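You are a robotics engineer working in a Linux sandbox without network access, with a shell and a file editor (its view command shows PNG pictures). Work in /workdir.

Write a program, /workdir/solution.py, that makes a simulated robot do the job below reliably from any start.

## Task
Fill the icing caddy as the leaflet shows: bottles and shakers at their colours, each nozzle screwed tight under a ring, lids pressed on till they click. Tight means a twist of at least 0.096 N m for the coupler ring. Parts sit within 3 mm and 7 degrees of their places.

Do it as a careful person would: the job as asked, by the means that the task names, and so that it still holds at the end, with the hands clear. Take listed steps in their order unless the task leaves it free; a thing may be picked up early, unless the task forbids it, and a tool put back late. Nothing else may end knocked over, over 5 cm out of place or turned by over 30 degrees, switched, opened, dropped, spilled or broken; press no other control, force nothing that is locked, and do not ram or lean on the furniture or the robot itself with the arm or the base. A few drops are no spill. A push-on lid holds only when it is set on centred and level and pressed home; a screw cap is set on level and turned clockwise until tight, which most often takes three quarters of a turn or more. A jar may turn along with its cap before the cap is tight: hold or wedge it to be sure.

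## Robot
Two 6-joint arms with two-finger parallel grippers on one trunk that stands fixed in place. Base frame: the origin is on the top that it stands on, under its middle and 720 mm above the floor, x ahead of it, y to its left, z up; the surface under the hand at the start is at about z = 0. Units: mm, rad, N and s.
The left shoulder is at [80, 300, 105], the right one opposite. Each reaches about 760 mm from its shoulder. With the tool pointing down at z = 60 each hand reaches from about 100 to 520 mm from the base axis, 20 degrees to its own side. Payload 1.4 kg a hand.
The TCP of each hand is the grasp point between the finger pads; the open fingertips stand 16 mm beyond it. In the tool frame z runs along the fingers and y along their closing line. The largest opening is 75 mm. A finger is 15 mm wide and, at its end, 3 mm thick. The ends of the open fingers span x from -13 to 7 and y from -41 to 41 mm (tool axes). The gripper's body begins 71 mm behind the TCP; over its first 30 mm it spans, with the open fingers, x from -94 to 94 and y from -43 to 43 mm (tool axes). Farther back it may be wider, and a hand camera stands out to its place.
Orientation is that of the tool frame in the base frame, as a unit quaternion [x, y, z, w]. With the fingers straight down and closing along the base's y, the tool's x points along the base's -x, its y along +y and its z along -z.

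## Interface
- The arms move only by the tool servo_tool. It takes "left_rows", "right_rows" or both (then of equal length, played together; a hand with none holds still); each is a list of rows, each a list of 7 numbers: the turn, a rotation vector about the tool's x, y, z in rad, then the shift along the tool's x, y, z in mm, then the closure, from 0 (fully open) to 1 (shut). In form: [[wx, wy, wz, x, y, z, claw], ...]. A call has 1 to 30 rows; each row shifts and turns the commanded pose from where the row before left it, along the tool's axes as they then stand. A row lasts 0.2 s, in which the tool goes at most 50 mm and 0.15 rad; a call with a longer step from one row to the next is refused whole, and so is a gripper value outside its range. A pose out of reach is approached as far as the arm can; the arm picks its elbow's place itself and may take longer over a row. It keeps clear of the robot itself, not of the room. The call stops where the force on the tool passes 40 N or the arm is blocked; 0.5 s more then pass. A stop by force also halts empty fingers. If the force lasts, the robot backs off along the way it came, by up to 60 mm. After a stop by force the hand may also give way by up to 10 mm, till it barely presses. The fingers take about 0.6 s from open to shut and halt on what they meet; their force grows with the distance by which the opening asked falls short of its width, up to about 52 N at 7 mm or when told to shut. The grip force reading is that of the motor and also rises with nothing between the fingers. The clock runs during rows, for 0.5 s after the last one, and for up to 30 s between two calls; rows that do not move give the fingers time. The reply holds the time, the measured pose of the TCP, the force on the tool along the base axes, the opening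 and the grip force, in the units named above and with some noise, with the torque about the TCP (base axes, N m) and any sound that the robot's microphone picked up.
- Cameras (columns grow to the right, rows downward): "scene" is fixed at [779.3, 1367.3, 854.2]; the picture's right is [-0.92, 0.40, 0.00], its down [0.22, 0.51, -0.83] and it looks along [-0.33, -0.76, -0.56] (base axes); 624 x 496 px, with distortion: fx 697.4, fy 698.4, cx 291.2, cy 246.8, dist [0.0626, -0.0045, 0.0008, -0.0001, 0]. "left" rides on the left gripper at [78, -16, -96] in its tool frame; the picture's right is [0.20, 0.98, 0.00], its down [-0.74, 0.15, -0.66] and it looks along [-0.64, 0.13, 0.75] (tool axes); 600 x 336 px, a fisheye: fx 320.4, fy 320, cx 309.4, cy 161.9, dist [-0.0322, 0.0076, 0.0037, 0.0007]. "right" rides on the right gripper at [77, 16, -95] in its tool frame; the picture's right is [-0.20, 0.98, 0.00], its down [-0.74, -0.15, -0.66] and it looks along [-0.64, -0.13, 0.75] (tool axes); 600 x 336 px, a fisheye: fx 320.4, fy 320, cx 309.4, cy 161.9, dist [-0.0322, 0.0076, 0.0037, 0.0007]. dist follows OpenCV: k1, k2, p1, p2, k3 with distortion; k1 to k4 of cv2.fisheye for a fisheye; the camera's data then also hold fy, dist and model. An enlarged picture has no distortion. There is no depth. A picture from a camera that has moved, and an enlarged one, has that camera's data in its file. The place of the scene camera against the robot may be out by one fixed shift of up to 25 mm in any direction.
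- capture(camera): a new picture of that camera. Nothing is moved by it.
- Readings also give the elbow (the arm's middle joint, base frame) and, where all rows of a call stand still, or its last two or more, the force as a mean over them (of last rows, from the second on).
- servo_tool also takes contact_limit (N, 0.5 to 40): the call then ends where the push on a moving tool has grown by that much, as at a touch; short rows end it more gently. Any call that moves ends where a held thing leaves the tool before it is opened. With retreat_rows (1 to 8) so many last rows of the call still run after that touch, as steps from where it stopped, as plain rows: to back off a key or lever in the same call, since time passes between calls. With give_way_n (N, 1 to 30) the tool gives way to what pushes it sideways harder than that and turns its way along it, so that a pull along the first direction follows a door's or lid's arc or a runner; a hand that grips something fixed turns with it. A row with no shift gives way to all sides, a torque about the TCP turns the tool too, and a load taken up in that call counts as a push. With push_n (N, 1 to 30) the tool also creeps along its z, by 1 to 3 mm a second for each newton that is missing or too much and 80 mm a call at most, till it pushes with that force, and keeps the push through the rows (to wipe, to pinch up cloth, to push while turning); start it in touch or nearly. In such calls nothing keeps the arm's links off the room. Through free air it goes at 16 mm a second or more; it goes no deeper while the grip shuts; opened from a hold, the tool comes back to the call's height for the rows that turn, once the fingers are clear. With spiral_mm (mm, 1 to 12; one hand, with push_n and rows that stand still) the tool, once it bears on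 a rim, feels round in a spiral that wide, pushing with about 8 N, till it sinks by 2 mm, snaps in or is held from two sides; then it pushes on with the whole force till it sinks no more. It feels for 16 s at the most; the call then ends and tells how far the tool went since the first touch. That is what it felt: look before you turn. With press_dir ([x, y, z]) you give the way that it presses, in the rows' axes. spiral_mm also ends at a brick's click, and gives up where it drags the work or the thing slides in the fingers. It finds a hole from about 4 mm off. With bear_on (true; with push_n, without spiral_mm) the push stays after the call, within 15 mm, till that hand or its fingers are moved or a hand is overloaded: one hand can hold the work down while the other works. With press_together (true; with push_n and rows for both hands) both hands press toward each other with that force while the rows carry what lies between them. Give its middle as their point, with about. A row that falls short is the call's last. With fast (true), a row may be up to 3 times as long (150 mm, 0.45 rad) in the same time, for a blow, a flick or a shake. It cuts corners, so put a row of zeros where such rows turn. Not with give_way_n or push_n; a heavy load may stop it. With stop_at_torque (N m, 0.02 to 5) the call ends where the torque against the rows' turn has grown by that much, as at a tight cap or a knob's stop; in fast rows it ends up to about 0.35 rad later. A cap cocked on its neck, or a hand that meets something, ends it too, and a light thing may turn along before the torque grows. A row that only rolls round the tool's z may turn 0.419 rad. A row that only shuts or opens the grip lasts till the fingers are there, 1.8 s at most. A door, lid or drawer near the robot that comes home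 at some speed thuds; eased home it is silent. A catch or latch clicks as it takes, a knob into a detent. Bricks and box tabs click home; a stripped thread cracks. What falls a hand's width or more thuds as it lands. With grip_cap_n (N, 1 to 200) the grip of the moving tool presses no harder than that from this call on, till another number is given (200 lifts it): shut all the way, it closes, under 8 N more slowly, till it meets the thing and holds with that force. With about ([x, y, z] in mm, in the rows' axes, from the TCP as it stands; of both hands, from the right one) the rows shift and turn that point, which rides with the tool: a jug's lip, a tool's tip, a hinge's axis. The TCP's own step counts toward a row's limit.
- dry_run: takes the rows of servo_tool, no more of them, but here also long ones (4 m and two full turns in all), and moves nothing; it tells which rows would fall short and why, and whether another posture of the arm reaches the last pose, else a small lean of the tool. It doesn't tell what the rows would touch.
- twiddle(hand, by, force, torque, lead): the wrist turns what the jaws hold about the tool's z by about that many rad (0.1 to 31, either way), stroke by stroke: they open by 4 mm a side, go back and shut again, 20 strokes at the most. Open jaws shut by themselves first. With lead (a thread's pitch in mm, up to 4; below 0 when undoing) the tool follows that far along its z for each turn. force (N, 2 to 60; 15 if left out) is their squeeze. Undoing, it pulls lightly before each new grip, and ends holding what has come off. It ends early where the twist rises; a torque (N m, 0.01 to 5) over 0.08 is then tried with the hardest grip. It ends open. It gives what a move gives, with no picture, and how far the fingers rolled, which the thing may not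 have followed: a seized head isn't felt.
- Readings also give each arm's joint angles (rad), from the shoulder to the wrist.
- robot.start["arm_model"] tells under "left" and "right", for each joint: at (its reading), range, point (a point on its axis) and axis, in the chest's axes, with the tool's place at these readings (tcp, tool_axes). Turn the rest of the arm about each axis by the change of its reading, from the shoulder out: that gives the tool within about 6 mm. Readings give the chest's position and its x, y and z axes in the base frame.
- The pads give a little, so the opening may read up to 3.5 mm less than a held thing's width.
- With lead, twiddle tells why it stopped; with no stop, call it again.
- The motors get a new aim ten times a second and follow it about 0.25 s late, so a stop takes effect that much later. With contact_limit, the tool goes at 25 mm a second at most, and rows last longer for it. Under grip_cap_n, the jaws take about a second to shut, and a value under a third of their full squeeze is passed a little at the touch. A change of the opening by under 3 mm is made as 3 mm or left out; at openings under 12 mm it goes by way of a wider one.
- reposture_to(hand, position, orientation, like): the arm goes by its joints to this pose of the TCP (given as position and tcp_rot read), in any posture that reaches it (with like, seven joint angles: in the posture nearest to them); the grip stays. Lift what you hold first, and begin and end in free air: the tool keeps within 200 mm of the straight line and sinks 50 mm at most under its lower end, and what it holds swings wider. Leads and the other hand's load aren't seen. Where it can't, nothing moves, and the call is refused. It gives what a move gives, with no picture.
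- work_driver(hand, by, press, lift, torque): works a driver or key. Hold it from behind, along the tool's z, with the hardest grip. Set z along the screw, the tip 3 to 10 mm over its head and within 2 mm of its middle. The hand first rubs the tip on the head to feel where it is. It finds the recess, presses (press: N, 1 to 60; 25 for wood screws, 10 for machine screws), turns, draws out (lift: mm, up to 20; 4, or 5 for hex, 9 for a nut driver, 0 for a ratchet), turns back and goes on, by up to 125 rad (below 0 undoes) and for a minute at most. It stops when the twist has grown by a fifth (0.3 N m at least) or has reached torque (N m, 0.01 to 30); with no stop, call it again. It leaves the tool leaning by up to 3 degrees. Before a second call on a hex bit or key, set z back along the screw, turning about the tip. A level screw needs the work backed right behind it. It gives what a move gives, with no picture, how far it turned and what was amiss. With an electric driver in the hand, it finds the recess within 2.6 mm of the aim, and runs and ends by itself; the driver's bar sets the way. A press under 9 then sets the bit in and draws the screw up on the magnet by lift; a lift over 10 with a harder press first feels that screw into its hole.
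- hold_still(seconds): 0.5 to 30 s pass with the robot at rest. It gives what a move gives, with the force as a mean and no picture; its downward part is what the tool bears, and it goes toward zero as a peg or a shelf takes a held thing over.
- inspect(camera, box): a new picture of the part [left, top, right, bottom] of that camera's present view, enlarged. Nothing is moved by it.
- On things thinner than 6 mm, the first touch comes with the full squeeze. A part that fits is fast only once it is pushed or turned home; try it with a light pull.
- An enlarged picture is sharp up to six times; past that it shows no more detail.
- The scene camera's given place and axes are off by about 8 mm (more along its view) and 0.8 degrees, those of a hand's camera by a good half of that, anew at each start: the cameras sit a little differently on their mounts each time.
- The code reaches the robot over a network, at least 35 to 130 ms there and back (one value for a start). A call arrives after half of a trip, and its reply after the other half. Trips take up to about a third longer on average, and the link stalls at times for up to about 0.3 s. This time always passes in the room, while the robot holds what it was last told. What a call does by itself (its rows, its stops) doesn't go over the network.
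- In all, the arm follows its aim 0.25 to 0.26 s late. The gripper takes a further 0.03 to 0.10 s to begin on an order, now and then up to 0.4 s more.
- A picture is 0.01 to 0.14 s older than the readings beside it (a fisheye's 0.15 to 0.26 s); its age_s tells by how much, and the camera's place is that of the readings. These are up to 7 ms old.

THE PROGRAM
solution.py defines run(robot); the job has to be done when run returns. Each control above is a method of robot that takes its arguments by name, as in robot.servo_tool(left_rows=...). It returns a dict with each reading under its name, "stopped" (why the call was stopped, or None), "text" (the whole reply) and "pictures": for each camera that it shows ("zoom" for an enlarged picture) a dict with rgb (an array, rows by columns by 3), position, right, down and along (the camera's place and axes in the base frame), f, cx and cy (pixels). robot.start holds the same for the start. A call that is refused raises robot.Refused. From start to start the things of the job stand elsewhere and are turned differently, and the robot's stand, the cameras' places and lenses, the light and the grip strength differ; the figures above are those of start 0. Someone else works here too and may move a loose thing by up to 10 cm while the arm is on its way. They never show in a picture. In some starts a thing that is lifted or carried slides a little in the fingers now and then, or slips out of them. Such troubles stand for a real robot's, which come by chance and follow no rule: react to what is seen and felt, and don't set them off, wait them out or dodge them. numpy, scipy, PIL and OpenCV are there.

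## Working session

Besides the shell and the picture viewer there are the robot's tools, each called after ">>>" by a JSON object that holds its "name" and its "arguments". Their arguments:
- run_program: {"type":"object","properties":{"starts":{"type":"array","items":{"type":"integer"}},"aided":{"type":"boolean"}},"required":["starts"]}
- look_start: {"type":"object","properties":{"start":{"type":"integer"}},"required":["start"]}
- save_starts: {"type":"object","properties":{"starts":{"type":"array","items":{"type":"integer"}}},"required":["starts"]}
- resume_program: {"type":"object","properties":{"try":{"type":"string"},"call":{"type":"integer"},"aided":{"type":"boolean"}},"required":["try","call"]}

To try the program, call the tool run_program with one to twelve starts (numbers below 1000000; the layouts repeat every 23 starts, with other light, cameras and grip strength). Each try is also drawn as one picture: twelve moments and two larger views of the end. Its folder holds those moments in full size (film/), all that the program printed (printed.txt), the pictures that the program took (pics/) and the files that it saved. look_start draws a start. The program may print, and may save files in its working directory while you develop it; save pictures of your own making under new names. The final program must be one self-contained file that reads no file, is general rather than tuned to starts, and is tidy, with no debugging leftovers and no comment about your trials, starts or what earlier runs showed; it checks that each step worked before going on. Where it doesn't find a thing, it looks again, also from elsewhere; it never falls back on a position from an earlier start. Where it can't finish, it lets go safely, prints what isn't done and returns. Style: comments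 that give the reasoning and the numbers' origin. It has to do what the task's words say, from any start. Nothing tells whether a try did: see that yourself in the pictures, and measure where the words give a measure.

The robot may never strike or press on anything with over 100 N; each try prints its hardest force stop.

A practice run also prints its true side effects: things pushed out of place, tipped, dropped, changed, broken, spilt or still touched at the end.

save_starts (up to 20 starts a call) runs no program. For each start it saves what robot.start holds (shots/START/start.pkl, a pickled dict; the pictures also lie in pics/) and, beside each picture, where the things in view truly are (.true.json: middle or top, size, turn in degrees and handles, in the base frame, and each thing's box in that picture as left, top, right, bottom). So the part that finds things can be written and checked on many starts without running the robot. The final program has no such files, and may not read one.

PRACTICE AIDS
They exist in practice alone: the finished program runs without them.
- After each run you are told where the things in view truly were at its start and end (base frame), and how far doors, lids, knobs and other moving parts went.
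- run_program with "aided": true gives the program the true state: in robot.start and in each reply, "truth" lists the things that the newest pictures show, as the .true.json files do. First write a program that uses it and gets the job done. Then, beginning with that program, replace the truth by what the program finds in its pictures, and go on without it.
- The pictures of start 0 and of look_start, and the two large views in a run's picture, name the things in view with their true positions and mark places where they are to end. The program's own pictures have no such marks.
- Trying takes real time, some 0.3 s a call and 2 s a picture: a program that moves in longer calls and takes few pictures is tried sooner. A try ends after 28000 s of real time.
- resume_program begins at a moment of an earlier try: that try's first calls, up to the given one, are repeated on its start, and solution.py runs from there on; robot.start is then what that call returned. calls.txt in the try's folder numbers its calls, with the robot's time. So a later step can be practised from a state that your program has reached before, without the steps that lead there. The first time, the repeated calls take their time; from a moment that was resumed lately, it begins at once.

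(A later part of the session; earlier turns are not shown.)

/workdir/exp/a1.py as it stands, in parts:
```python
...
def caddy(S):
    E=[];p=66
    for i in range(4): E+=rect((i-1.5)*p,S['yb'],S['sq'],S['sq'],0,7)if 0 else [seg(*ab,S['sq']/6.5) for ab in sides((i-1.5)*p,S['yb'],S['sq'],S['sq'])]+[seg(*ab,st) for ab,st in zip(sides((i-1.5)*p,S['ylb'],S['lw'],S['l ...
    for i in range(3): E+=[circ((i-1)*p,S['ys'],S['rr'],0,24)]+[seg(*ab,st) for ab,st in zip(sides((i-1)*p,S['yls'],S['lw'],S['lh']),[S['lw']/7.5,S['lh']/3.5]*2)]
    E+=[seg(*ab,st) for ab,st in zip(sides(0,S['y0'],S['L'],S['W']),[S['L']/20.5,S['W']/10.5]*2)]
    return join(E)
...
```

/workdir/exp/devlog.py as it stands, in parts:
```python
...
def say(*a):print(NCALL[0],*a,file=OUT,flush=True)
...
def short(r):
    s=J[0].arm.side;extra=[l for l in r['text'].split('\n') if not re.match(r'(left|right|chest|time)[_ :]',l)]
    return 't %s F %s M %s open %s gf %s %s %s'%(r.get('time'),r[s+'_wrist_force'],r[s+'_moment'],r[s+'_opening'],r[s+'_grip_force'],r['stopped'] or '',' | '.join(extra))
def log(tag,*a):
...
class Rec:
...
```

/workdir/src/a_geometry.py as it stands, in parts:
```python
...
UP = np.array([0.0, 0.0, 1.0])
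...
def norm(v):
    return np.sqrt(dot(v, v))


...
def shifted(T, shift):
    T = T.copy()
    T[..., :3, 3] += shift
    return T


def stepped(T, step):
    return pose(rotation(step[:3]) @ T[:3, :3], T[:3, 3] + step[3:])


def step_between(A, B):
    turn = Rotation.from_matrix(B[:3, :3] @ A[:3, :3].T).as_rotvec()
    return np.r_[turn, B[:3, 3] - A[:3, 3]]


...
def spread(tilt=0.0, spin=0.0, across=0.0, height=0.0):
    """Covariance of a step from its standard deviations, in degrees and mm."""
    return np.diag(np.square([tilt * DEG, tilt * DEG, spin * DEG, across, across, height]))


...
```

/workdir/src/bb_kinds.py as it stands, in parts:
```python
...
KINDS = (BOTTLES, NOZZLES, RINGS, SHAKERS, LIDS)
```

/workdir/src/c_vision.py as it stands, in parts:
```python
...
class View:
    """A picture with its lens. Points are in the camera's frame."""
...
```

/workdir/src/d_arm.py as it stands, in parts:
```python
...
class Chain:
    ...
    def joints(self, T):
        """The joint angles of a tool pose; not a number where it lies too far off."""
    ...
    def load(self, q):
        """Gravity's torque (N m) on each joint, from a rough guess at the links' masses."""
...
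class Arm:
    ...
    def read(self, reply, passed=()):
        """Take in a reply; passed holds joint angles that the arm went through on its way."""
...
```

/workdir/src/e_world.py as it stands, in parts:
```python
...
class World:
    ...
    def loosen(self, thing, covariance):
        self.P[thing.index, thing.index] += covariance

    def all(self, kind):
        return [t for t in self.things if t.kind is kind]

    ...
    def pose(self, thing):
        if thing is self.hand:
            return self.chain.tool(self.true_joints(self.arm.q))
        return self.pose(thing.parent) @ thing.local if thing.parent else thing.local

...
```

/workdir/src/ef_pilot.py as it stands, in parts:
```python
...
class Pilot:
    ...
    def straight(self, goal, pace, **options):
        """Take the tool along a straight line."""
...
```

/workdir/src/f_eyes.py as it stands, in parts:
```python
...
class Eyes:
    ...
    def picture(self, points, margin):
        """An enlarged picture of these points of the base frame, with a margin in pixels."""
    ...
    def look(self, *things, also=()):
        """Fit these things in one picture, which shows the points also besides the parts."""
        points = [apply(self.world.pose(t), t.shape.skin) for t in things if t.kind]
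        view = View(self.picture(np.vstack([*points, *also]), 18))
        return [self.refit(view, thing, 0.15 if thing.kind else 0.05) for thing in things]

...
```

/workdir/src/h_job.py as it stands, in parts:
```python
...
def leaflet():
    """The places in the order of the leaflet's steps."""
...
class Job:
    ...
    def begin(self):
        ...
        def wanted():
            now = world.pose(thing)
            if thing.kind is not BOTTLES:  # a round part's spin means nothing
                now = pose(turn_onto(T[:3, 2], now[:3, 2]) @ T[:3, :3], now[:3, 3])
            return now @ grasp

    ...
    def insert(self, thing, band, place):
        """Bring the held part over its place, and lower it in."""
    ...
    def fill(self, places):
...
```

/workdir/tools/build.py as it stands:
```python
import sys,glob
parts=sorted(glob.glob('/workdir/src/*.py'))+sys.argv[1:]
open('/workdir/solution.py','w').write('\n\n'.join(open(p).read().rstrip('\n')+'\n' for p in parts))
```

View /workdir/v/a.png

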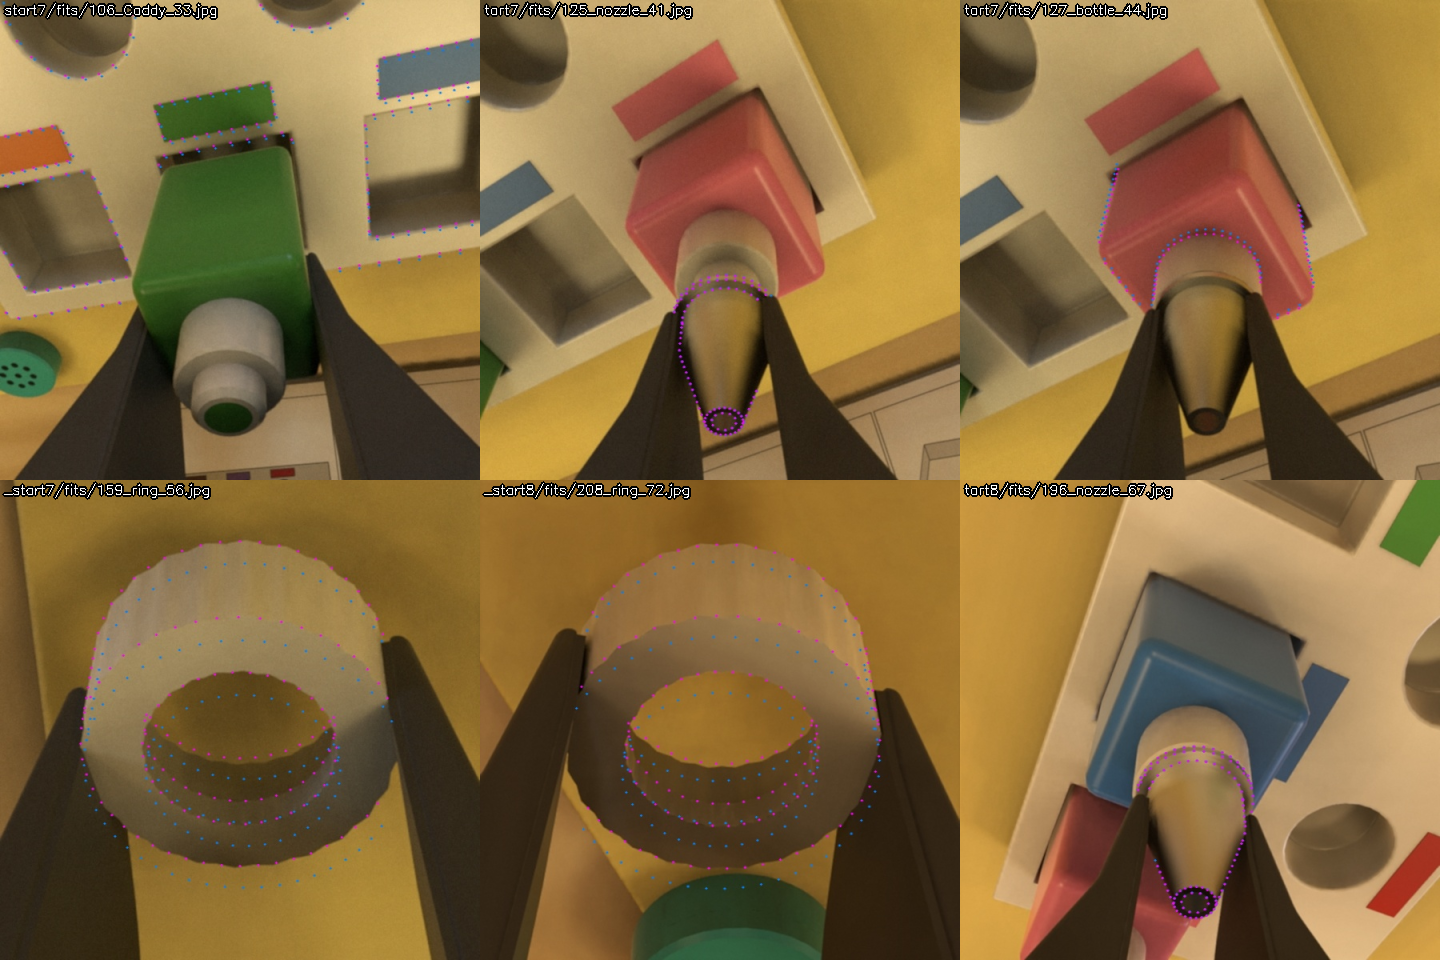

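```bash
cd /workdir && tail -8 runs/015_start7/calls.txt | cut -c1-200; head -5 runs/015_start7/calls.txt | cut -c1-200; ls -la runs/015_start7/replies.pkl
```

```text
153 168.7 s servo_tool
154 168.8 s inspect
155 170.1 s servo_tool
156 171.6 s servo_tool
157 173.0 s servo_tool
158 174.3 s servo_tool
159 174.4 s inspect
160 174.6 s inspect
1 1.8 s servo_tool
2 1.8 s inspect
3 6.5 s servo_tool
4 6.6 s inspect
5 10.2 s servo_tool
-rw-r--r-- 1 agent agent 2356687 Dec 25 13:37 runs/015_start7/replies.pkl
```

```bash
cd /workdir && cat > tools/ed.py <<'E'
def sub(f,a,b):
    f='/workdir/src/'+f+'.py' if '/' not in f else f
    s=open(f).read();assert s.count(a)==1,(f,s.count(a),a);open(f,'w').write(s.replace(a,b))
E
python3 - <<'E'
import sys;sys.path.insert(0,'tools')
from ed import sub
sub('f_eyes','''        view = View(self.picture(np.vstack([*points, *also]), 18))
''','''        picture = self.picture(np.vstack([*points, *also]), 18)
        # At over 5 pixels to the mm, edges are too blurred and the ring's knurls show.
        view = View(picture, 5 * norm(np.vstack(points) - picture["position"]).mean() / picture["f"])
''')
sub('h_job','''        for _ in range(3):
            miss = step_between(wanted(), world.pose(world.hand))
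''','''        for _ in range(3):
            world.loosen(thing, spread(0, 0, 0.5, 0.7))
            self.eyes.look(thing)
            miss = step_between(wanted(), world.pose(world.hand))
''')
E
cat >> exp/devlog.py <<'E'
def _names():return {id(v):k for k,v in _G.items() if isinstance(v,(type,Solid,Kind))}
_G=globals()
def checkpoint(j):
    names=_names();os.makedirs('ck',exist_ok=True)
    class P(pickle.Pickler):
        def persistent_id(s,o):return 'ROBOT' if isinstance(o,Rec) else names.get(id(o)) if getattr(o,'__module__','').startswith('<') else None
    with open('ck/%d.pkl'%NCALL[0],'wb') as f:P(f).dump(j)
    say('CHECKPOINT',NCALL[0])
def resumed(robot):
    if robot.start.get('time',0)<1:return None
    run,n=open('/workdir/exp/resume.txt').read().split();NCALL[0]=int(n)
    class U(pickle.Unpickler):
        def persistent_load(s,k):return robot if k=='ROBOT' else _G[k]
    return U(open(f'/workdir/runs/{run}/ck/{n}.pkl','rb')).load()
E
cat > exp/e6.py <<'E'
def screw(self,thing,place):
    say('before',short(self.arm.reply),self.arm.q.round(2).tolist())
    r=self.robot.twiddle(hand=self.arm.side,by=8,force=15,torque=0.14,lead=2);log('reply',r);self.arm.read(r);self.arm.command=self.arm.tool;self.world.held=None
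    say('after',self.arm.q.round(2).tolist())
def press(self,thing,place):
    for i in range(4):self.pilot.straight(shifted(self.world.pose(self.world.hand),-UP*6*(i+1)),.1,learn=False)
Job.screw=screw;Job.press=press
def run(robot):
    robot=Rec(robot);j=J[0]=resumed(robot)
    if not j:j=J[0]=Job(robot);j.begin();say('cpu',time.process_time())
    print({k.name:len(j.world.all(k)) for k in KINDS})
    for places in j.steps:
        n=0
        while sum(p.done for p in places)<2 and n<5:
            n+=1;checkpoint(j)
            todo=[p for p in places if not p.done and (not p.under or p.under.done)]
            j.fill(todo)
E
python3 tools/build.py exp/devlog.py exp/e6.py
```

```text
(no output)
```

>>> {"name": "run_program", "arguments": {"starts": [7,8]}}

```text
start 7: the program crashed; ended at 262 s after 232 calls; force stops 0; side effects: icing ring3 is still touched; picture: runs/016_start7/film.png
truly, at the start (base frame, mm): sprinkle shaker middle [205.0, -30.0, 32.0], turned -90.0 degrees; icing bottle middle [309.0, -145.0, 49.0], turned -118.0 degrees; icing nozzle middle [135.0, -316.0, 16.0], turned -64.0 degrees; icing bottle middle [399.0, -129.0, 49.0], turned 28.0 degrees; icing nozzle middle [61.0, -470.0, 16.0], turned 156.0 degrees; icing bottle middle [264.0, -69.0, 49.0], turned 49.0 degrees; icing nozzle middle [152.0, -528.0, 22.0], turned 54.0 degrees; icing bottle middle [375.0, -60.0, 49.0], turned -90.0 degrees; icing nozzle middle [108.0, -622.0, 16.0], turned 180.0 degrees; sprinkle shaker middle [168.0, -83.0, 32.0], turned -142.0 degrees; sprinkle shaker middle [201.0, -261.0, 32.0], turned -109.0 degrees; coupler ring middle [260.0, -665.0, 14.0], turned -90.0 degrees; coupler ring middle [260.0, -735.0, 14.0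], turned -90.0 degrees; coupler ring middle [178.0, -594.0, 14.0], turned -77.0 degrees; coupler ring middle [210.0, -760.0, 14.0], turned 1.0 degrees; shaker lid middle [330.0, -665.0, 13.0], turned -90.0 degrees
truly, at the end (base frame, mm): sprinkle shaker middle [205.0, -30.0, 32.0], turned -90.0 degrees; icing bottle middle [351.0, -389.0, 76.0], turned -178.0 degrees; icing nozzle middle [135.0, -316.0, 16.0], turned -64.0 degrees; icing bottle middle [399.0, -129.0, 49.0], turned 28.0 degrees; icing nozzle middle [349.0, -389.0, 127.0], turned -109.0 degrees; icing bottle middle [349.0, -517.0, 55.0], turned 1.0 degrees; icing nozzle middle [152.0, -528.0, 22.0], turned 54.0 degrees; icing bottle middle [375.0, -60.0, 49.0], turned -90.0 degrees; icing nozzle middle [350.0, -517.0, 106.0], turned -140.0 degrees; sprinkle shaker middle [168.0, -83.0, 32.0], turned -142.0 degrees; sprinkle shaker middle [201.0, -261.0, 32.0], turned -109.0 degrees; coupler ring middle [260.0, -665.0, 14.0], turned -90.0 degrees; coupler ring middle [260.0, -735.0, 14.0], turned -90.0 degrees; coupler ring middle [349.0, -389.0, 116.0], turned 0.0 degrees; coupler ring middle [210.0, -760.0, 14.0], turned 1.0 degrees; shaker lid middle [330.0, -665.0, 13.0], turned -90.0 degrees
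{'bottle': 4, 'nozzle': 4, 'ring': 4, 'shaker': 4, 'lid': 3}
Traceback (most recent call last):
  File "solution.py", line 1833, in run
    j.fill(todo)
    ~~~~~~^^^^^^
  File "solution.py", line 1748, in fill
    spin = self.insert(thing, band, place)
  File "solution.py", line 1728, in insert
    look()
    ~~~~^^
  File "solution.py", line 1717, in look
    if not self.check_hold(thing, support, also=[ring])[1]:
           ~~~~~~~~~~~~~~~^^^^^^^^^^^^^^^^^^^^^^^^^^^^^
  File "solution.py", line 1664, in check_hold
    raise Trouble(f"the {thing.kind.name} is not to be seen in the fingers")
<run_path>.Trouble: the ring is not to be seen in the fingers

start 8: the program crashed; ended at 59 s after 72 calls; force stops 0; side effects: none; picture: runs/016_start8/film.png
truly, at the start (base frame, mm): sprinkle shaker middle [642.0, 591.0, 32.0], turned 27.0 degrees; icing bottle middle [597.0, 470.0, 49.0], turned -135.0 degrees; icing nozzle middle [379.0, 416.0, 22.0], turned -15.0 degrees; icing bottle middle [673.0, 410.0, 49.0], turned 177.0 degrees; icing nozzle middle [210.0, 350.0, 16.0], turned -123.0 degrees; icing bottle middle [690.0, 546.0, 49.0], turned 30.0 degrees; icing nozzle middle [258.0, 238.0, 22.0], turned 75.0 degrees; icing bottle middle [718.0, 470.0, 49.0], turned -135.0 degrees; icing nozzle middle [164.0, 405.0, 16.0], turned -100.0 degrees; sprinkle shaker middle [470.0, 650.0, 26.0], turned 140.0 degrees; sprinkle shaker middle [466.0, 518.0, 32.0], turned -27.0 degrees; coupler ring middle [209.0, 124.0, 14.0], turned -135.0 degrees; coupler ring middle [159.0, 74.0, 14.0], turned -135.0 degrees; coupler ring middle [178.0, 167.0, 14.0], turned 158.0 degrees; coupler ring middle [119.0, 136.0, 14.0], turned -144.0 degrees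; shaker lid middle [260.0, 64.0, 13.0], turned 90.0 degrees
truly, at the end (base frame, mm): sprinkle shaker middle [642.0, 591.0, 32.0], turned 27.0 degrees; icing bottle middle [597.0, 470.0, 49.0], turned -135.0 degrees; icing nozzle middle [379.0, 416.0, 22.0], turned -15.0 degrees; icing bottle middle [673.0, 410.0, 49.0], turned 177.0 degrees; icing nozzle middle [210.0, 350.0, 16.0], turned -123.0 degrees; icing bottle middle [690.0, 546.0, 49.0], turned 30.0 degrees; icing nozzle middle [258.0, 238.0, 22.0], turned 75.0 degrees; icing bottle middle [718.0, 470.0, 49.0], turned -135.0 degrees; icing nozzle middle [164.0, 405.0, 16.0], turned -100.0 degrees; sprinkle shaker middle [470.0, 650.0, 26.0], turned 140.0 degrees; sprinkle shaker middle [466.0, 518.0, 32.0], turned -27.0 degrees; shaker lid middle [260.0, 64.0, 13.0], turned 90.0 degrees; shaker lid middle [189.0, 11.0, 13.0], turned 29.0 degrees; shaker lid middle [312.0, 6.0, 13.0], turned 141.0 degrees; flags drawer middle [437.0, -414.0, 42.0], slid to 0.0 (shut 0.0, open 220.0); icing caddy kit board middle [438.0, 297.0, 3.0], turned -135.0 degrees
truly, parts that move: flags drawer slides from 0 (shut) to 220 (open) mm: 0 at the start, 0 to 0 on the way, 0 at the end
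{'bottle': 4, 'nozzle': 4, 'ring': 4, 'shaker': 3, 'lid': 3}
  r = _umath_linalg.det(a, signature=signature)
Traceback (most recent call last):
  File "solution.py", line 1833, in run
    j.fill(todo)
    ~~~~~~^^^^^^
  File "solution.py", line 1745, in fill
    self.pick(thing, band, tool)
    ~~~~~~~~~^^^^^^^^^^^^^^^^^^^
  File "solution.py", line 1629, in pick
    pilot.straight(wanted(), 0.2)
    ~~~~~~~~~~~~~~^^^^^^^^^^^^^^^
  File "solution.py", line 1126, in straight
    step = step_between(start, goal)
  File "solution.py", line 94, in step_between
    turn = Rotation.from_matrix(B[:3, :3] @ A[:3, :3].T).as_rotvec()
           ~~~~~~~~~~~~~~~~~~~~^^^^^^^^^^^^^^^^^^^^^^^^^
  File "scipy/spatial/transform/_rotation.pyx", line 1159, in scipy.spatial.transform._rotation.Rotation.from_matrix
numpy.linalg.LinAlgError: SVD did not converge
```

```bash
cd /workdir; sed -n '/PLAN ring/,$p' runs/016_start7/log.txt | cut -c1-170 | grep -v 'fit ' | head -60;  sed -n '/cpu/,$p' runs/016_start8/log.txt | cut -c1-170; grep 'found sh' runs/016_start7/log.txt
```

```text
200 PLAN ring of the pink bottle 1.6 at [ 185.1 -596.5    5.7] lean 0 w 34.1 q [-1.19, 0.42, 1.72, 1.0, 0.02, 0.15] tilt 1 halt None
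200 route 11 20.27
201   move [-1.  2.  1.  7.  3.  2.] t 227.5 F [-0.6, 0.4, 0.7] M [0.02, 0.01, 0.0] open 46.0 gf 0.0  
203   move [-0. -7.  6. -9.  4. -1.] t 229.0 F [0.3, 1.0, 0.9] M [0.0, 0.04, -0.01] open 46.0 gf 0.0  
204   move [ 2.  2. -5. -2.  0. -1.] t 230.5 F [0.1, 0.1, 0.5] M [0.01, 0.03, -0.02] open 46.0 gf 0.1  
205 pickmiss rot [-0.3 -0.2 -0.1] xyz [ 1.6 -2.1  0.4]
206   move [-2.  2.  2.  5. -7.  1.] t 232.6 F [0.0, -1.4, 2.6] M [0.01, 0.03, 0.01] open 46.0 gf 0.1  
207 pickmiss rot [ 0.5 -0.1 -0.1] xyz [ 0.1  1.7 -1.3]
208 grip t 234.1 F [0.4, -0.3, 3.6] M [-0.02, -0.1, 0.0] open 32.8 gf 25.5  
209   move [ 2.  1.  1. -1.  1.  2.] t 235.5 F [-0.8, -0.2, -1.0] M [0.0, -0.03, -0.02] open 32.8 gf 25.9  
210 route 14 20.98
211   move [ -3.   1.  -6. -11.  -6.   4.] t 240.4 F [1.9, -0.4, 1.2] M [-0.03, -0.02, -0.03] open 32.8 gf 25.0  
213   move [ 1. -3. 11.  2.  2. -4.] t 242.0 F [-0.1, -1.7, 0.9] M [-0.03, 0.04, -0.05] open 32.8 gf 26.1  
214   move [ -2.   1. -11.   9.   1.   1.] t 243.8 F [2.1, 0.2, 1.1] M [-0.03, 0.03, 0.02] open 32.8 gf 25.6  
215   move [-0. -2.  9. -7. -1. -8.] t 245.7 F [-0.1, 0.0, 1.1] M [0.04, -0.01, 0.05] open 32.8 gf 26.2  
216 hover rot [-0.1  0.3  0.3] xyz [-1.3  0.3 12.3]
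217   move [ 1.  4. -7.  4.  0.  3.] t 247.9 F [0.8, -0.4, 0.7] M [-0.01, -0.01, 0.01] open 32.8 gf 25.6  
218 hover rot [0.  0.  0.1] xyz [ 1.4  0.6 14.6]
219   move [-2. -1.  5. -0. -0. -0.] t 250.1 F [-0.8, -0.9, -0.1] M [0.03, 0.04, 0.02] open 32.8 gf 26.2  
220 hover rot [-0.1  0.1 -0.1] xyz [-1.   0.1 13.5]
221   move [ 3.  3. -3.  1.  1. -0.] t 252.3 F [-0.5, -0.1, 1.5] M [0.04, 0.0, 0.01] open 32.8 gf 25.7  
222 hover rot [-0.2  0.2  0.3] xyz [ 0.9  0.6 13.9]
223   move [  4. -17. -24.  30.   2.  -0.] t 254.6 F [3.3, -0.1, 10.6] M [-0.05, 0.13, 0.01] open 32.8 gf 25.6  
223 pushed rot [-0.3 -0.8 -0. ] xyz [ 0.2 -0.6  6.6]
224   move [  4.  -2.   9. -10.   1.   1.] t 256.0 F [-2.3, 0.4, -2.4] M [-0.04, -0.04, -0.01] open 32.8 gf 25.8  
227   move [-3.  4. -1.  2. -1.  3.] t 258.7 F [-0.2, 0.4, -0.7] M [0.04, 0.04, 0.0] open 32.8 gf 25.9  
229 hover rot [ 0.1  1.2 -0.8] xyz [-1.1  0.3  9.1]
230   move [ 2. -9. -5.  6.  5.  1.] t 261.4 F [-0.8, -1.3, 6.7] M [0.13, -0.14, 0.08] open 32.8 gf 25.7  
69 cpu 20.676594992
69 CHECKPOINT 69
69 PLAN pink bottle 8.5 at [586.7 474.7   6. ] lean 0 w 24.6 q [0.32, 0.94, 0.65, 1.07, 0.02, 0.05] tilt 28 halt (array([483.2, 419.9,   6. ]), 0)
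69 route 14 18.75
70   move [ -7.  -6. -22.   4.  -2.  -6.] t 57.2 F [-2.6, -0.9, 0.1] M [-0.01, 0.05, 0.0] open 37.0 gf 0.0  
71   fit bottle 0.77 1.00 rot [-0.1  0.3  1. ] xyz [3.  7.8 5.4]
72   move [ 3. nan nan nan  1.  5.] t 58.8 F [-0.3, -0.2, 0.0] M [-0.01, -0.01, 0.0] open 37.0 gf 0.1  
12 found shaker [ 209.9 -262.9   32. ] 0 0.66 [86. 47. 18.]
14 found shaker [175.  -82.9  29.5] 1 0.65 [95. 28. 15.]
16 found shaker [213.3 -30.4  32. ] 0 0.53 [71. 48. 52.]
49 found shaker [ 486.5 -577.4   16.2] 89 0.42 [68. 59. 45.]
```

```bash
cd /workdir && python3 - <<'E'
import sys;sys.path.insert(0,'tools')
from ed import sub
sub('d_arm','LOW = np.array([-2.5, -1.535, 0.035,','LOW = np.array([-2.5, -1.535, CROOK + 0.2,')
sub('d_arm','''        q, play = self.chain.joints(self.tool), self.play
''','''        q, play = self.chain.joints(self.tool), self.play
''')
sub('d_arm','self.offset += 0.8 * short','self.offset += 0.4 * short')
sub('d_arm','self.lag + 0.2 * short','self.lag + 0.15 * short')
sub('b_shapes','self.floor, self.square, self.round = 4.0,','self.floor, self.square, self.round = 6.0,')
sub('h_job','UP * 77.5, 8.5, 8.5, 15)','UP * 78, 8, 8, 15)')
sub('h_job','UP * 68.2, 9.3, 41.3, 1)','UP * 75.5, 8, 34.5, 1)')
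sub('h_job','norm(miss()[3:5]) < 0.9','norm(miss()[3:5]) < 1.3')
E
python3 - <<'E'
s=open('/workdir/exp/e6.py').read()
s=s.replace("    print({k.name","    else:\n        for a,b in zip(sum(j.steps,[]),sum(leaflet(),[])):a.at,a.entry,a.clear=b.at,b.entry,b.clear\n    print({k.name")
open('/workdir/exp/e6.py','w').write(s)
E
ls runs/016_start7/ck; echo "016_start7 200" > exp/resume.txt; python3 tools/build.py exp/devlog.py exp/e6.py; sed -n '/cpu/,/PLAN ring/p' runs/016_start7/log.txt | grep -E 'PLAN|pickmiss|hover|pushed|seated|placed' | cut -c1-130
```

```text
111.pkl
136.pkl
160.pkl
178.pkl
200.pkl
111 PLAN pink bottle 0.8 at [ 315.9 -146.3    6. ] lean 0 w 40 q [0.61, 0.29, 1.77, 1.09, -0.01, -0.48] tilt 1 halt None
117 pickmiss rot [ 0.2 -0.5 -0.1] xyz [-0.8 -0.8  1. ]
124 hover rot [ 0.2 -0.1  0.1] xyz [ 1.2  0.3 24.7]
126 hover rot [-0.2 -0.1 -0.1] xyz [ 0.5 -0.8 24.6]
128 hover rot [0.1 0.1 0.2] xyz [-1.   1.  24.1]
130 hover rot [-0.  0. -0.] xyz [ 0.3  0.3 24.5]
131 pushed rot [-0.   0.1  0.2] xyz [ 1.6  0.2 -1.2]
132 seated rot [-0.   0.4  0.1] xyz [-0.5  0.  -1.8]
136 placed [True, True] rot [-0.8  0.4 -0.3] xyz [ 0.1 -0.5 -2.2]
136 PLAN green bottle 0.9 at [270.5 -70.2   6. ] lean 0 w 40 q [0.83, 0.36, 1.68, 1.12, -0.01, -0.02] tilt 1 halt None
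141 pickmiss rot [-0.1 -0.1 -0.2] xyz [-0.7 -0.5  1.2]
148 hover rot [ 0.2 -0.5 -0.4] xyz [ 1.6  0.8 24.6]
150 hover rot [-0.1  0.   0.1] xyz [-0.1 -1.1 25.5]
152 hover rot [-0.   0.   0.1] xyz [ 0.9  0.3 23.9]
154 hover rot [0.1 0.4 0.1] xyz [-1.3  1.1 24.7]
155 pushed rot [-0.2 -0.1  0.3] xyz [ 0.9 -0.2 -1.7]
156 seated rot [-0.1 -0.1  0.2] xyz [ 0.8 -0.1 -2.1]
160 placed [True, True] rot [-0.8  0.3  0.5] xyz [-0.3 -0.1 -2. ]
160 PLAN nozzle of the pink bottle 2.9 at [  67.1 -472.3    0. ] lean 0 w 19.4 q [-1.58, -0.13, 2.37, 0.89, 0.02, 0.25] tilt 1 hal
165 pickmiss rot [ 0.2 -0.1  0. ] xyz [-0.1 -0.5  0. ]
172 hover rot [0.2 0.1 0.2] xyz [ 0.6 -0.1 10.9]
173 pushed rot [-0.1 -0.6 -0. ] xyz [ 0.7 -0.1  1.1]
174 seated rot [-0.2 -0.5 -0.1] xyz [-0.5  0.2  0.8]
178 placed [True, True] rot [-0.3 -0.2  0. ] xyz [-0.5  0.1  1. ]
178 PLAN nozzle of the green bottle 3.2 at [ 115.5 -624.4   -0. ] lean 0 w 19.4 q [-1.39, 0.34, 1.84, 0.84, 0.01, -0.08] tilt 7 ha
183 pickmiss rot [-0.6 -0.3 -0.1] xyz [ 0.8 -2.9  2.6]
185 pickmiss rot [-0.3 -0.3  0.1] xyz [ 1.  -1.3  0.4]
192 hover rot [-0.   0.4 -0.1] xyz [-1.  -0.9 13.8]
194 hover rot [0.  0.1 0. ] xyz [-0.3 -0.8 14.5]
195 pushed rot [-0.4 -0.5 -0.2] xyz [0.6 0.8 1.2]
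196 seated rot [-0.3 -0.2 -0.2] xyz [-0.2  1.   1.3]
200 placed [True, True] rot [ 0.2 -0.  -0. ] xyz [0.1 0.4 1.1]
200 PLAN ring of the pink bottle 1.6 at [ 185.1 -596.5    5.7] lean 0 w 34.1 q [-1.19, 0.42, 1.72, 1.0, 0.02, 0.15] tilt 1 halt No
```

>>> {"name": "resume_program", "arguments": {"try": "016_start7", "call": 200}}

```text
start 7: the program crashed; ended at 448 s after 114 calls; force stops 0; side effects: icing lid1 is still touched; picture: runs/017_start7/film.png
truly, at the start (base frame, mm): sprinkle shaker middle [205.0, -30.0, 32.0], turned -90.0 degrees; icing bottle middle [309.0, -145.0, 49.0], turned -118.0 degrees; icing nozzle middle [135.0, -316.0, 16.0], turned -64.0 degrees; icing bottle middle [399.0, -129.0, 49.0], turned 28.0 degrees; icing nozzle middle [61.0, -470.0, 16.0], turned 156.0 degrees; icing bottle middle [264.0, -69.0, 49.0], turned 49.0 degrees; icing nozzle middle [152.0, -528.0, 22.0], turned 54.0 degrees; icing bottle middle [375.0, -60.0, 49.0], turned -90.0 degrees; icing nozzle middle [108.0, -622.0, 16.0], turned 180.0 degrees; sprinkle shaker middle [168.0, -83.0, 32.0], turned -142.0 degrees; sprinkle shaker middle [201.0, -261.0, 32.0], turned -109.0 degrees; coupler ring middle [260.0, -665.0, 14.0], turned -90.0 degrees; coupler ring middle [260.0, -735.0, 14.0], turned -90.0 degrees; coupler ring middle [178.0, -594.0, 14.0], turned -77.0 degrees; coupler ring middle [210.0, -760.0, 14.0], turned 1.0 degrees; shaker lid middle [330.0, -665.0, 13.0], turned -90.0 degrees
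truly, at the end (base frame, mm): sprinkle shaker middle [205.0, -30.0, 32.0], turned -90.0 degrees; icing bottle middle [349.0, -389.0, 55.0], turned 179.0 degrees; icing nozzle middle [135.0, -316.0, 16.0], turned -64.0 degrees; icing bottle middle [399.0, -129.0, 49.0], turned 28.0 degrees; icing nozzle middle [349.0, -389.0, 106.0], turned -116.0 degrees; icing bottle middle [349.0, -517.0, 55.0], turned -1.0 degrees; icing nozzle middle [152.0, -528.0, 22.0], turned 54.0 degrees; icing bottle middle [375.0, -60.0, 49.0], turned -90.0 degrees; icing nozzle middle [349.0, -517.0, 106.0], turned -141.0 degrees; sprinkle shaker middle [285.0, -421.0, 38.0], turned 112.0 degrees; sprinkle shaker middle [285.0, -549.0, 38.0], turned -138.0 degrees; coupler ring middle [349.0, -517.0, 92.0], turned 149.0 degrees; coupler ring middle [260.0, -735.0, 14.0], turned -90.0 degrees; coupler ring middle [349.0, -389.0, 92.0], turned -111.0 degrees; coupler ring middle [210.0, -760.0, 14.0], turned 1.0 degrees; shaker lid middle [285.0, -421.0, 64.0], turned -65.0 degrees
{'bottle': 4, 'nozzle': 4, 'ring': 4, 'shaker': 4, 'lid': 3}
Traceback (most recent call last):
  File "solution.py", line 1835, in run
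    j.fill(todo)
    ~~~~~~^^^^^^
  File "solution.py", line 1748, in fill
    spin = self.insert(thing, band, place)
  File "solution.py", line 1735, in insert
    look()
    ~~~~^^
  File "solution.py", line 1718, in look
    raise Trouble(f"the place of the {place.name} is not to be seen")
<run_path>.Trouble: the place of the lid of the red shaker is not to be seen
```

```bash
cd /workdir; grep -v -E '  fit |  move |route' runs/017_start7/log.txt | cut -c1-420;  sed -n '/PLAN lid/,$p' runs/017_start7/log.txt | grep -E 'fit|move' | cut -c1-120 | tail -14
```

```text
200 CHECKPOINT 200
200 PLAN ring of the pink bottle 1.6 at [ 185.1 -596.5    5.7] lean 0 w 34.1 q [-1.19, 0.42, 1.72, 1.0, 0.02, 0.15] tilt 1 halt None
205 pickmiss rot [-0.5  0.  -0. ] xyz [-0.6 -1.9  1.1]
207 pickmiss rot [-0.  -0.3  0. ] xyz [ 1.6 -0.2  0.6]
208 grip t 233.8 F [-0.3, -1.3, 4.4] M [0.0, 0.05, 0.0] open 33.0 gf 24.9  
216 hover rot [0.2 0.3 0.1] xyz [-1.4  0.9 12.5]
218 hover rot [ 0.1 -0.   0. ] xyz [ 0.1  0.  12.3]
219 pushed rot [-0.  -0.2  0.1] xyz [ 0.8 -0.  -0.4]
220 seated rot [0.  0.1 0. ] xyz [-0.3  0.2 -0.3]
220 before t 248.5 F [2.5, -0.5, 8.3] M [-0.05, 0.11, -0.01] open 33.0 gf 25.0   [-0.33, 0.32, 1.54, 1.32, -0.02, 0.15]
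221 reply t 291.7 F [-0.1, -0.5, -0.9] M [-0.02, -0.01, 0.01] open 51.0 gf 0.1  fingers rolled: 7.994 | strokes: 5
221 after [-0.15, 0.21, 1.7, 1.3, -0.0, -1.35]
225 placed [None, True] rot [-0.8 -0.4  0. ] xyz [-0.2  0.6 -1.2]
225 CHECKPOINT 225
225 PLAN ring of the green bottle 2.2 at [ 267.4 -667.2    5.8] lean 0 w 34.1 q [-1.1, 0.81, 1.09, 1.24, 0.02, 0.42] tilt 1 halt None
230 pickmiss rot [ 0.2 -0.3 -0.4] xyz [0.4 1.5 0.9]
231 grip t 306.2 F [1.2, -1.2, 5.0] M [0.04, 0.04, 0.01] open 32.8 gf 24.3  
239 hover rot [0.2 0.5 0.5] xyz [ 0.5  1.3 11.5]
241 hover rot [0.3 0.7 0.1] xyz [-0.7  0.3 10. ]
242 pushed rot [-0.3 -0.2  0.1] xyz [-0.3  1.1  0.4]
243 seated rot [-0.1 -0.1  0.1] xyz [ 0.1  0.2 -0.2]
243 before t 320.3 F [1.7, -1.0, 1.1] M [0.05, -0.01, -0.01] open 32.8 gf 24.1   [-0.75, 0.39, 1.44, 1.34, -0.0, 1.41]
244 reply t 363.0 F [-1.6, 0.3, -0.5] M [-0.03, 0.01, 0.02] open 51.0 gf 0.0  fingers rolled: 7.994 | strokes: 4
244 after [-0.62, 0.52, 1.27, 1.35, -0.0, -0.08]
248 placed [True, True] rot [ 0.1  0.1 -0. ] xyz [-0.2  0.4 -1.1]
248 CHECKPOINT 248
248 PLAN red shaker 1.6 at [172.1 -82.5   3.5] lean 1 w 32 q [1.07, 0.13, 2.02, 1.01, -0.04, 0.02] tilt 2 halt None
253 pickmiss rot [0.  0.  0.1] xyz [ 1.4  0.6 -1.9]
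255 pickmiss rot [ 0.1 -0.3  0.4] xyz [ 0.6  1.  -0.6]
256 grip t 378.5 F [1.3, -0.5, 3.4] M [0.03, -0.03, 0.03] open 31.0 gf 25.4  
262 hover rot [1.  0.  0.4] xyz [ 3.4 10.  21. ]
264 hover rot [ 0.1 -0.1  0.3] xyz [ 2.9  4.6 22.8]
266 hover rot [0.1 0.2 0.2] xyz [ 1.2  2.  22.1]
268 hover rot [ 0.1 -0.   0.1] xyz [ 0.2  0.3 22.6]
269 pushed rot [0.  0.1 0.3] xyz [ 0.2  0.7 -3.4]
270 seated rot [0.3 0.4 0.1] xyz [-0.4  1.1 -3.9]
274 placed [True, True] rot [-0.1 -0.   0. ] xyz [-0.7 -0.2 -2.9]
274 CHECKPOINT 274
274 PLAN brown shaker 1.7 at [ 207.4 -262.5    5.9] lean 0 w 32 q [0.12, -0.25, 2.37, 1.04, -0.0, 0.44] tilt 1 halt None
279 pickmiss rot [ 0.1  0.3 -0. ] xyz [ 0.5  0.3 -0.7]
280 grip t 408.6 F [0.2, -0.3, 4.1] M [-0.01, -0.01, 0.0] open 31.0 gf 23.9  
286 hover rot [0.3 0.1 0.6] xyz [ 2.3  3.8 24.7]
288 hover rot [0.3 0.  0.2] xyz [ 0.7  1.8 21.8]
290 hover rot [ 0.2  0.2 -0.1] xyz [-0.7  0.3 22. ]
291 pushed rot [-0.  -0.1  0. ] xyz [ 0.6 -0.3 -2.7]
292 seated rot [ 0.1  0.1 -0.1] xyz [ 0.3 -0.9 -2.8]
296 placed [True, True] rot [-0.1  0.1  0. ] xyz [-0.2 -0.2 -2.4]
296 CHECKPOINT 296
296 PLAN lid of the red shaker 2.2 at [ 337.  -666.6    6. ] lean 0 w 34 q [-0.93, 0.88, 0.97, 1.18, 0.03, 0.11] tilt 7 halt None
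301 pickmiss rot [-0.4 -0.  -0.1] xyz [ 0.2 -2.  -1.1]
303 pickmiss rot [0.2 0.2 0. ] xyz [-0.5 -0.2 -0.7]
304 grip t 435.9 F [-1.9, 0.1, 2.3] M [0.01, -0.03, 0.02] open 33.5 gf 24.6  
310 hover rot [-0.3 -0.3 -0. ] xyz [ 2.  -1.  10.8]
312 hover rot [-0.1 -0.  -0.2] xyz [ 0.6 -0.6 11.4]
313 pushed rot [-0.  -0.  -0.1] xyz [0.7 0.  2.2]
305   move [ -1.   3. -15.  10.  -2.  -1.] t 437.3 F [-2.4, 2.2, -1.3] M [-0.04, -0.02, 0.0] open 33.5 gf 24.6  
306   fit lid 0.84 0.92 rot [-0.1 -0.2  0. ] xyz [ 0.  -0.6 -1.1]
307   move [ 2.  6.  3. -8. -3.  1.] t 441.2 F [1.3, -1.3, 1.2] M [0.01, 0.02, -0.02] open 33.5 gf 23.5  
308   fit lid 0.77 0.91 rot [0.2 0.  0.1] xyz [ 0.  -0.1 -0.3]
308   fit shaker 0.77 0.46 rot [0.2 0.1 0.1] xyz [0.5 0.9 1. ]
309   move [  1.   5.   4. -10.   2.   1.] t 443.4 F [0.0, -0.9, 1.4] M [-0.01, -0.02, 0.02] open 33.5 gf 24.1  
310   fit lid 0.78 0.91 rot [0.1 0.  0. ] xyz [ 0.   0.  -0.2]
310   fit shaker 0.72 0.29 rot [ 0.3 -0.  -0. ] xyz [-0.2 -0.2 -0.8]
311   move [-1.  5.  5. -6.  1.  4.] t 445.6 F [0.6, -1.0, 1.4] M [0.01, -0.02, 0.01] open 33.5 gf 23.7  
312   fit lid 0.77 0.91 rot [-0.  0.  0.] xyz [ 0.   0.  -0.1]
312   fit shaker 0.73 0.28 rot [ 0.2 -0.  -0. ] xyz [ 0.  -0.4 -0.7]
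313   move [ -2.  -4. -23.  29.  -1.   3.] t 447.7 F [0.6, -0.5, 10.3] M [-0.04, -0.01, -0.02] open 33.5 gf 24.0  
314   fit lid 0.79 0.91 rot [ 0.2 -0.   0. ] xyz [ 0.   0.  -0.2]
314   fit shaker 0.66 0.12 rot [-0.2  0.   0.1] xyz [0.5 0.8 0.8]
```

```bash
cd /workdir && python3 - <<'E'
import pickle
f=open('runs/017_start7/replies.pkl','rb');s=pickle.load(f);n=200
while 1:
    try:nm,kw,r=pickle.load(f)
    except EOFError:break
    n+=1
    if nm=='twiddle' and n<230:print(r['text']);print({k:v for k,v in r.items() if k not in('text','pictures') and not k.startswith(('left','right','chest'))})
E
grep -E '^(22[1-9]|23[0-9]|24[4-9]|25[0-9]|26[0-9]) +move' runs/017_start7/log.txt | cut -c1-100
```

```text
time: 291.7
left_position: [398.3, 293.4, 112.5]
left_tcp_rot: [-0.004, 1.0, -0.007, -0.003]
left_wrist_force: [-1.5, 0.8, 0.6]
left_mean force: [-0.05, -0.05, -0.03]
left_moment: [-0.03, 0.0, 0.02]
left_opening: 75.0
left_grip_force: 0.0
left_joint angles: [0.01, 0.438, 0.0, 1.34, 1.372, 1.557, 0.017]
left_elbow: [192.0, 299.0, 344.2]
right_position: [351.0, -387.1, 100.6]
right_tcp_rot: [-0.565, 0.824, 0.022, -0.022]
right_wrist_force: [-0.1, -0.5, -0.9]
right_mean force: [-1.44, -0.02, -0.98]
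right_moment: [-0.02, -0.01, 0.01]
right_opening: 51.0
right_grip_force: 0.1
right_joint angles: [-0.15, 0.206, 0.0, 1.698, 1.299, 1.569, -1.354]
right_elbow: [133.0, -310.9, 363.2]
chest position: [-0.1, -0.1, 104.9]
chest axes: [[1.0, 0.0, 0.0], [0.0, 1.0, 0.0], [0.0, 0.0, 1.0]]
fingers rolled: 7.994
strokes: 5
{'stopped': None, 'time': 291.7, 'fingers rolled': 7.994, 'strokes': 5}
224   move [  2.   0. -17.   2.  -1.  11.] t 295.7 F [0.3, 0.0, -0.9] M [-0.01, -0.01, 0.02] open 46
226   move [  2. -24.  39. -16.  12.   2.] t 301.8 F [-0.5, 1.5, 0.1] M [-0.02, 0.06, 0.04] open 46.
228   move [ 2. -5. 18.  3. -6.  6.] t 303.3 F [-1.2, -0.1, 0.4] M [-0.02, 0.02, 0.0] open 46.0 gf 0
229   move [-3. -4.  8.  0. -7.  6.] t 304.7 F [0.5, 0.8, 0.6] M [0.02, 0.02, -0.03] open 46.0 gf 0.
232   move [ 5.  5. 13. -1. -2.  3.] t 307.6 F [-0.4, 0.8, -1.2] M [0.0, -0.01, 0.03] open 32.8 gf 2
234   move [ -6.   1. -21. -12.  -9.  -6.] t 310.7 F [1.5, -2.2, 0.4] M [-0.02, 0.02, 0.02] open 32.
236   move [ -0.  10. -10.   7.  -9.   3.] t 312.5 F [-0.5, 0.2, 0.8] M [0.0, -0.02, 0.01] open 32.8
237   move [ -4.   3. -10.  16.  -6.   2.] t 314.1 F [2.7, -1.5, 0.7] M [0.08, -0.02, -0.03] open 32
238   move [ 4.  4. -0.  3.  0.  1.] t 316.1 F [0.4, -0.7, 1.0] M [0.03, 0.03, 0.04] open 32.8 gf 24
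247   move [  2.  11. -17.  -7.   7.   8.] t 367.4 F [1.9, -1.4, 1.7] M [0.01, 0.01, 0.01] open 46.0
249   move [-35.  -4. -10.   5.  17. -30.] t 371.9 F [0.8, 1.0, 0.8] M [0.01, 0.03, 0.05] open 43.0 
251   move [-19.  15.  -9.   0.  15. -17.] t 373.4 F [-0.3, 0.0, 0.5] M [-0.01, -0.03, 0.02] open 43
252   move [-12.   6.  -2.  -1.   5.  -9.] t 375.1 F [-0.1, 0.4, 1.2] M [-0.02, -0.04, 0.04] open 43
254   move [-6.  4. -4. -2.  6. -7.] t 377.2 F [1.5, -0.1, 0.0] M [-0.03, 0.04, 0.01] open 43.0 gf 0
257   move [-19.  -3.  -8.  -7.  -2. -11.] t 379.9 F [0.4, 0.5, -1.0] M [0.02, -0.01, -0.02] open 31
259   move [27. -3.  2. -0.  1. 33.] t 385.9 F [-2.1, 0.6, -1.2] M [0.02, 0.01, 0.03] open 31.0 gf 2
261   move [ 27.   4.   6.  -1. -18.  13.] t 388.1 F [0.6, -0.5, -0.5] M [0.02, 0.04, 0.08] open 31.
263   move [17. -0.  1.  1. -8. 11.] t 390.4 F [-0.4, -0.4, 0.0] M [0.0, 0.0, 0.01] open 31.0 gf 26.
265   move [10.  3. -0.  1. -1.  6.] t 392.6 F [-0.7, -0.2, 0.4] M [0.05, -0.01, 0.03] open 31.0 gf 
267   move [ 2. -0.  2. -1. -2.  1.] t 394.8 F [-0.1, -0.1, 1.1] M [0.04, 0.01, 0.02] open 31.0 gf 2
269   move [-1.  0. -1.  3. -0. -2.] t 397.6 F [-0.7, -0.7, 3.3] M [0.07, 0.0, 0.05] open 31.0 gf 25
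```

View /workdir/runs/017_start7/film.png

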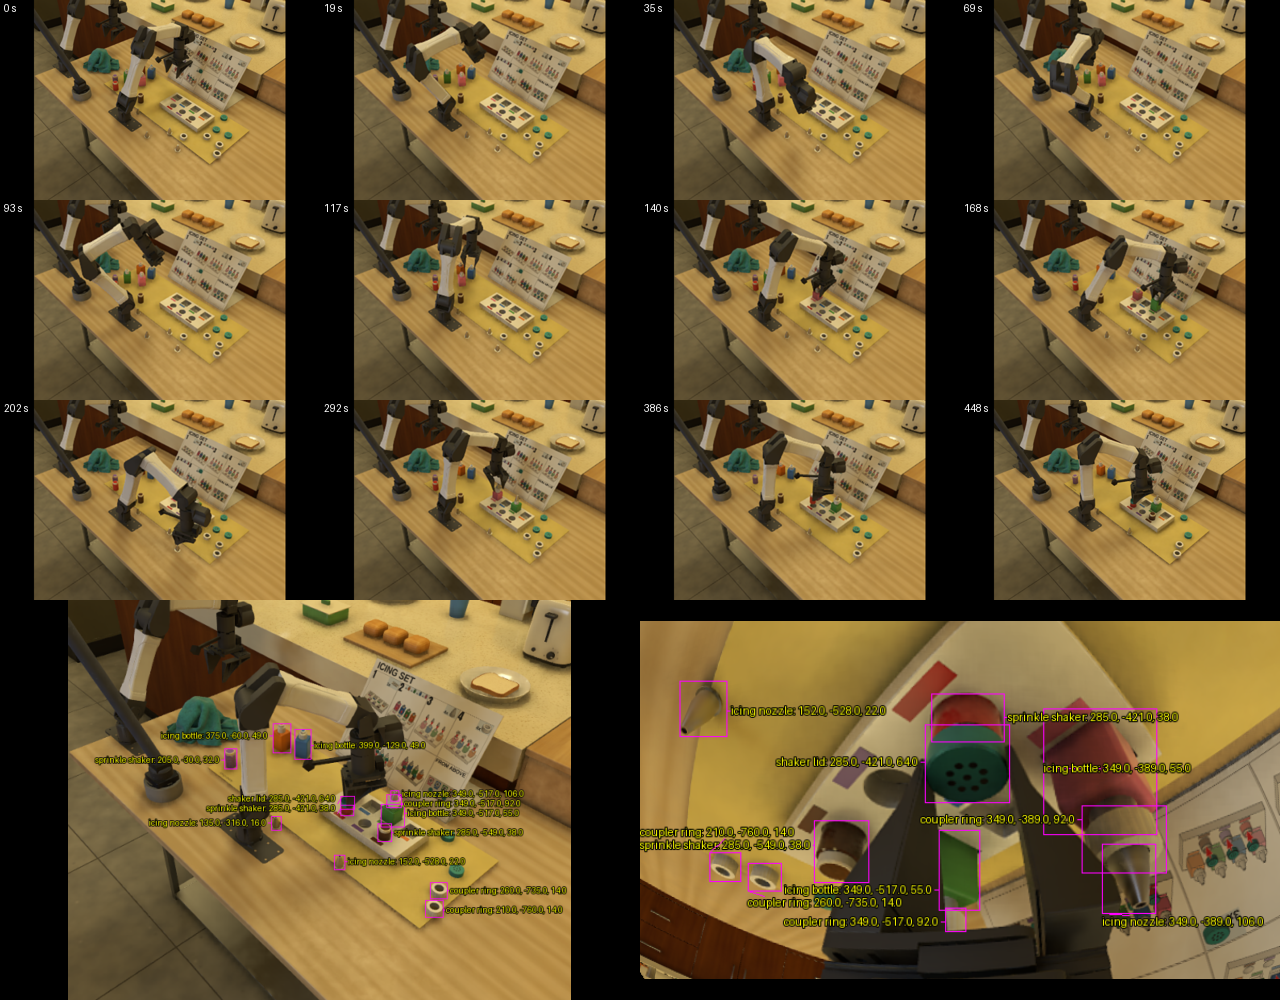

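```bash
cd /workdir && python3 - <<'E'
import sys;sys.path.insert(0,'tools')
from ed import sub
sub('b_shapes','260.0, 132.0, 24.0','260.0, 132.0, 28.0')
E
cat > exp/e8.py <<'E'
def extra(r):return {k:v for k,v in r.items() if k not in('text','pictures') and not k.startswith(('left','right','chest'))}
def screw(self,thing,place):
    self.dev=thing,place;checkpoint(self);arm=self.arm;R=self.robot;s=arm.side
    print('DRY',R.dry_run(**{s+'_rows':[[0,0,0,0,0,0,1.]]})['text'][-400:])
    print('DRY',R.dry_run(**{s+'_rows':[[0,0,0,0,0,-300,1.]]})['text'][-500:])
    for i in range(5):
        r=R.twiddle(hand=s,by=6,force=15,torque=0.14,lead=2.5);log('reply',r);print(r[s+'_position'],extra(r))
        if r['stopped'] or r['fingers rolled']<5.9:break
    arm.read(r);arm.command=arm.tool;self.world.held=None;arm.closure=1-arm.opening/75
    self.pilot.straight(shifted(self.world.pose(self.world.hand),UP*40),.3)
    T=arm.tool;r=R.reposture_to(hand=s,position=T[:3,3].tolist(),orientation=Rotation.from_matrix(T[:3,:3]).as_quat().tolist());log('reply',r);print(extra(r));arm.read(r);arm.command=T
    print(step_between(T,arm.tool))
    for d in ([0,0,.8,0,0,0],[0,0,-.8,-30,0,0],[0,0,0,30,0,0]):self.pilot.straight(stepped(self.world.pose(self.world.hand),np.array(d)),.4)
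    raise SystemExit
Job.screw=screw
def run(robot):
    robot=Rec(robot);j=J[0]=resumed(robot)
    for a,b in zip(sum(j.steps,[]),sum(leaflet(),[])):a.at,a.entry,a.clear=b.at,b.entry,b.clear
    j.world.caddy.local=shifted(j.world.caddy.local,-UP*4)
    try:j.fill([p for p in j.steps[2] if p.under.done])
    except SystemExit:pass
E
python3 tools/build.py exp/devlog.py exp/e8.py
```

```text
(no output)
```

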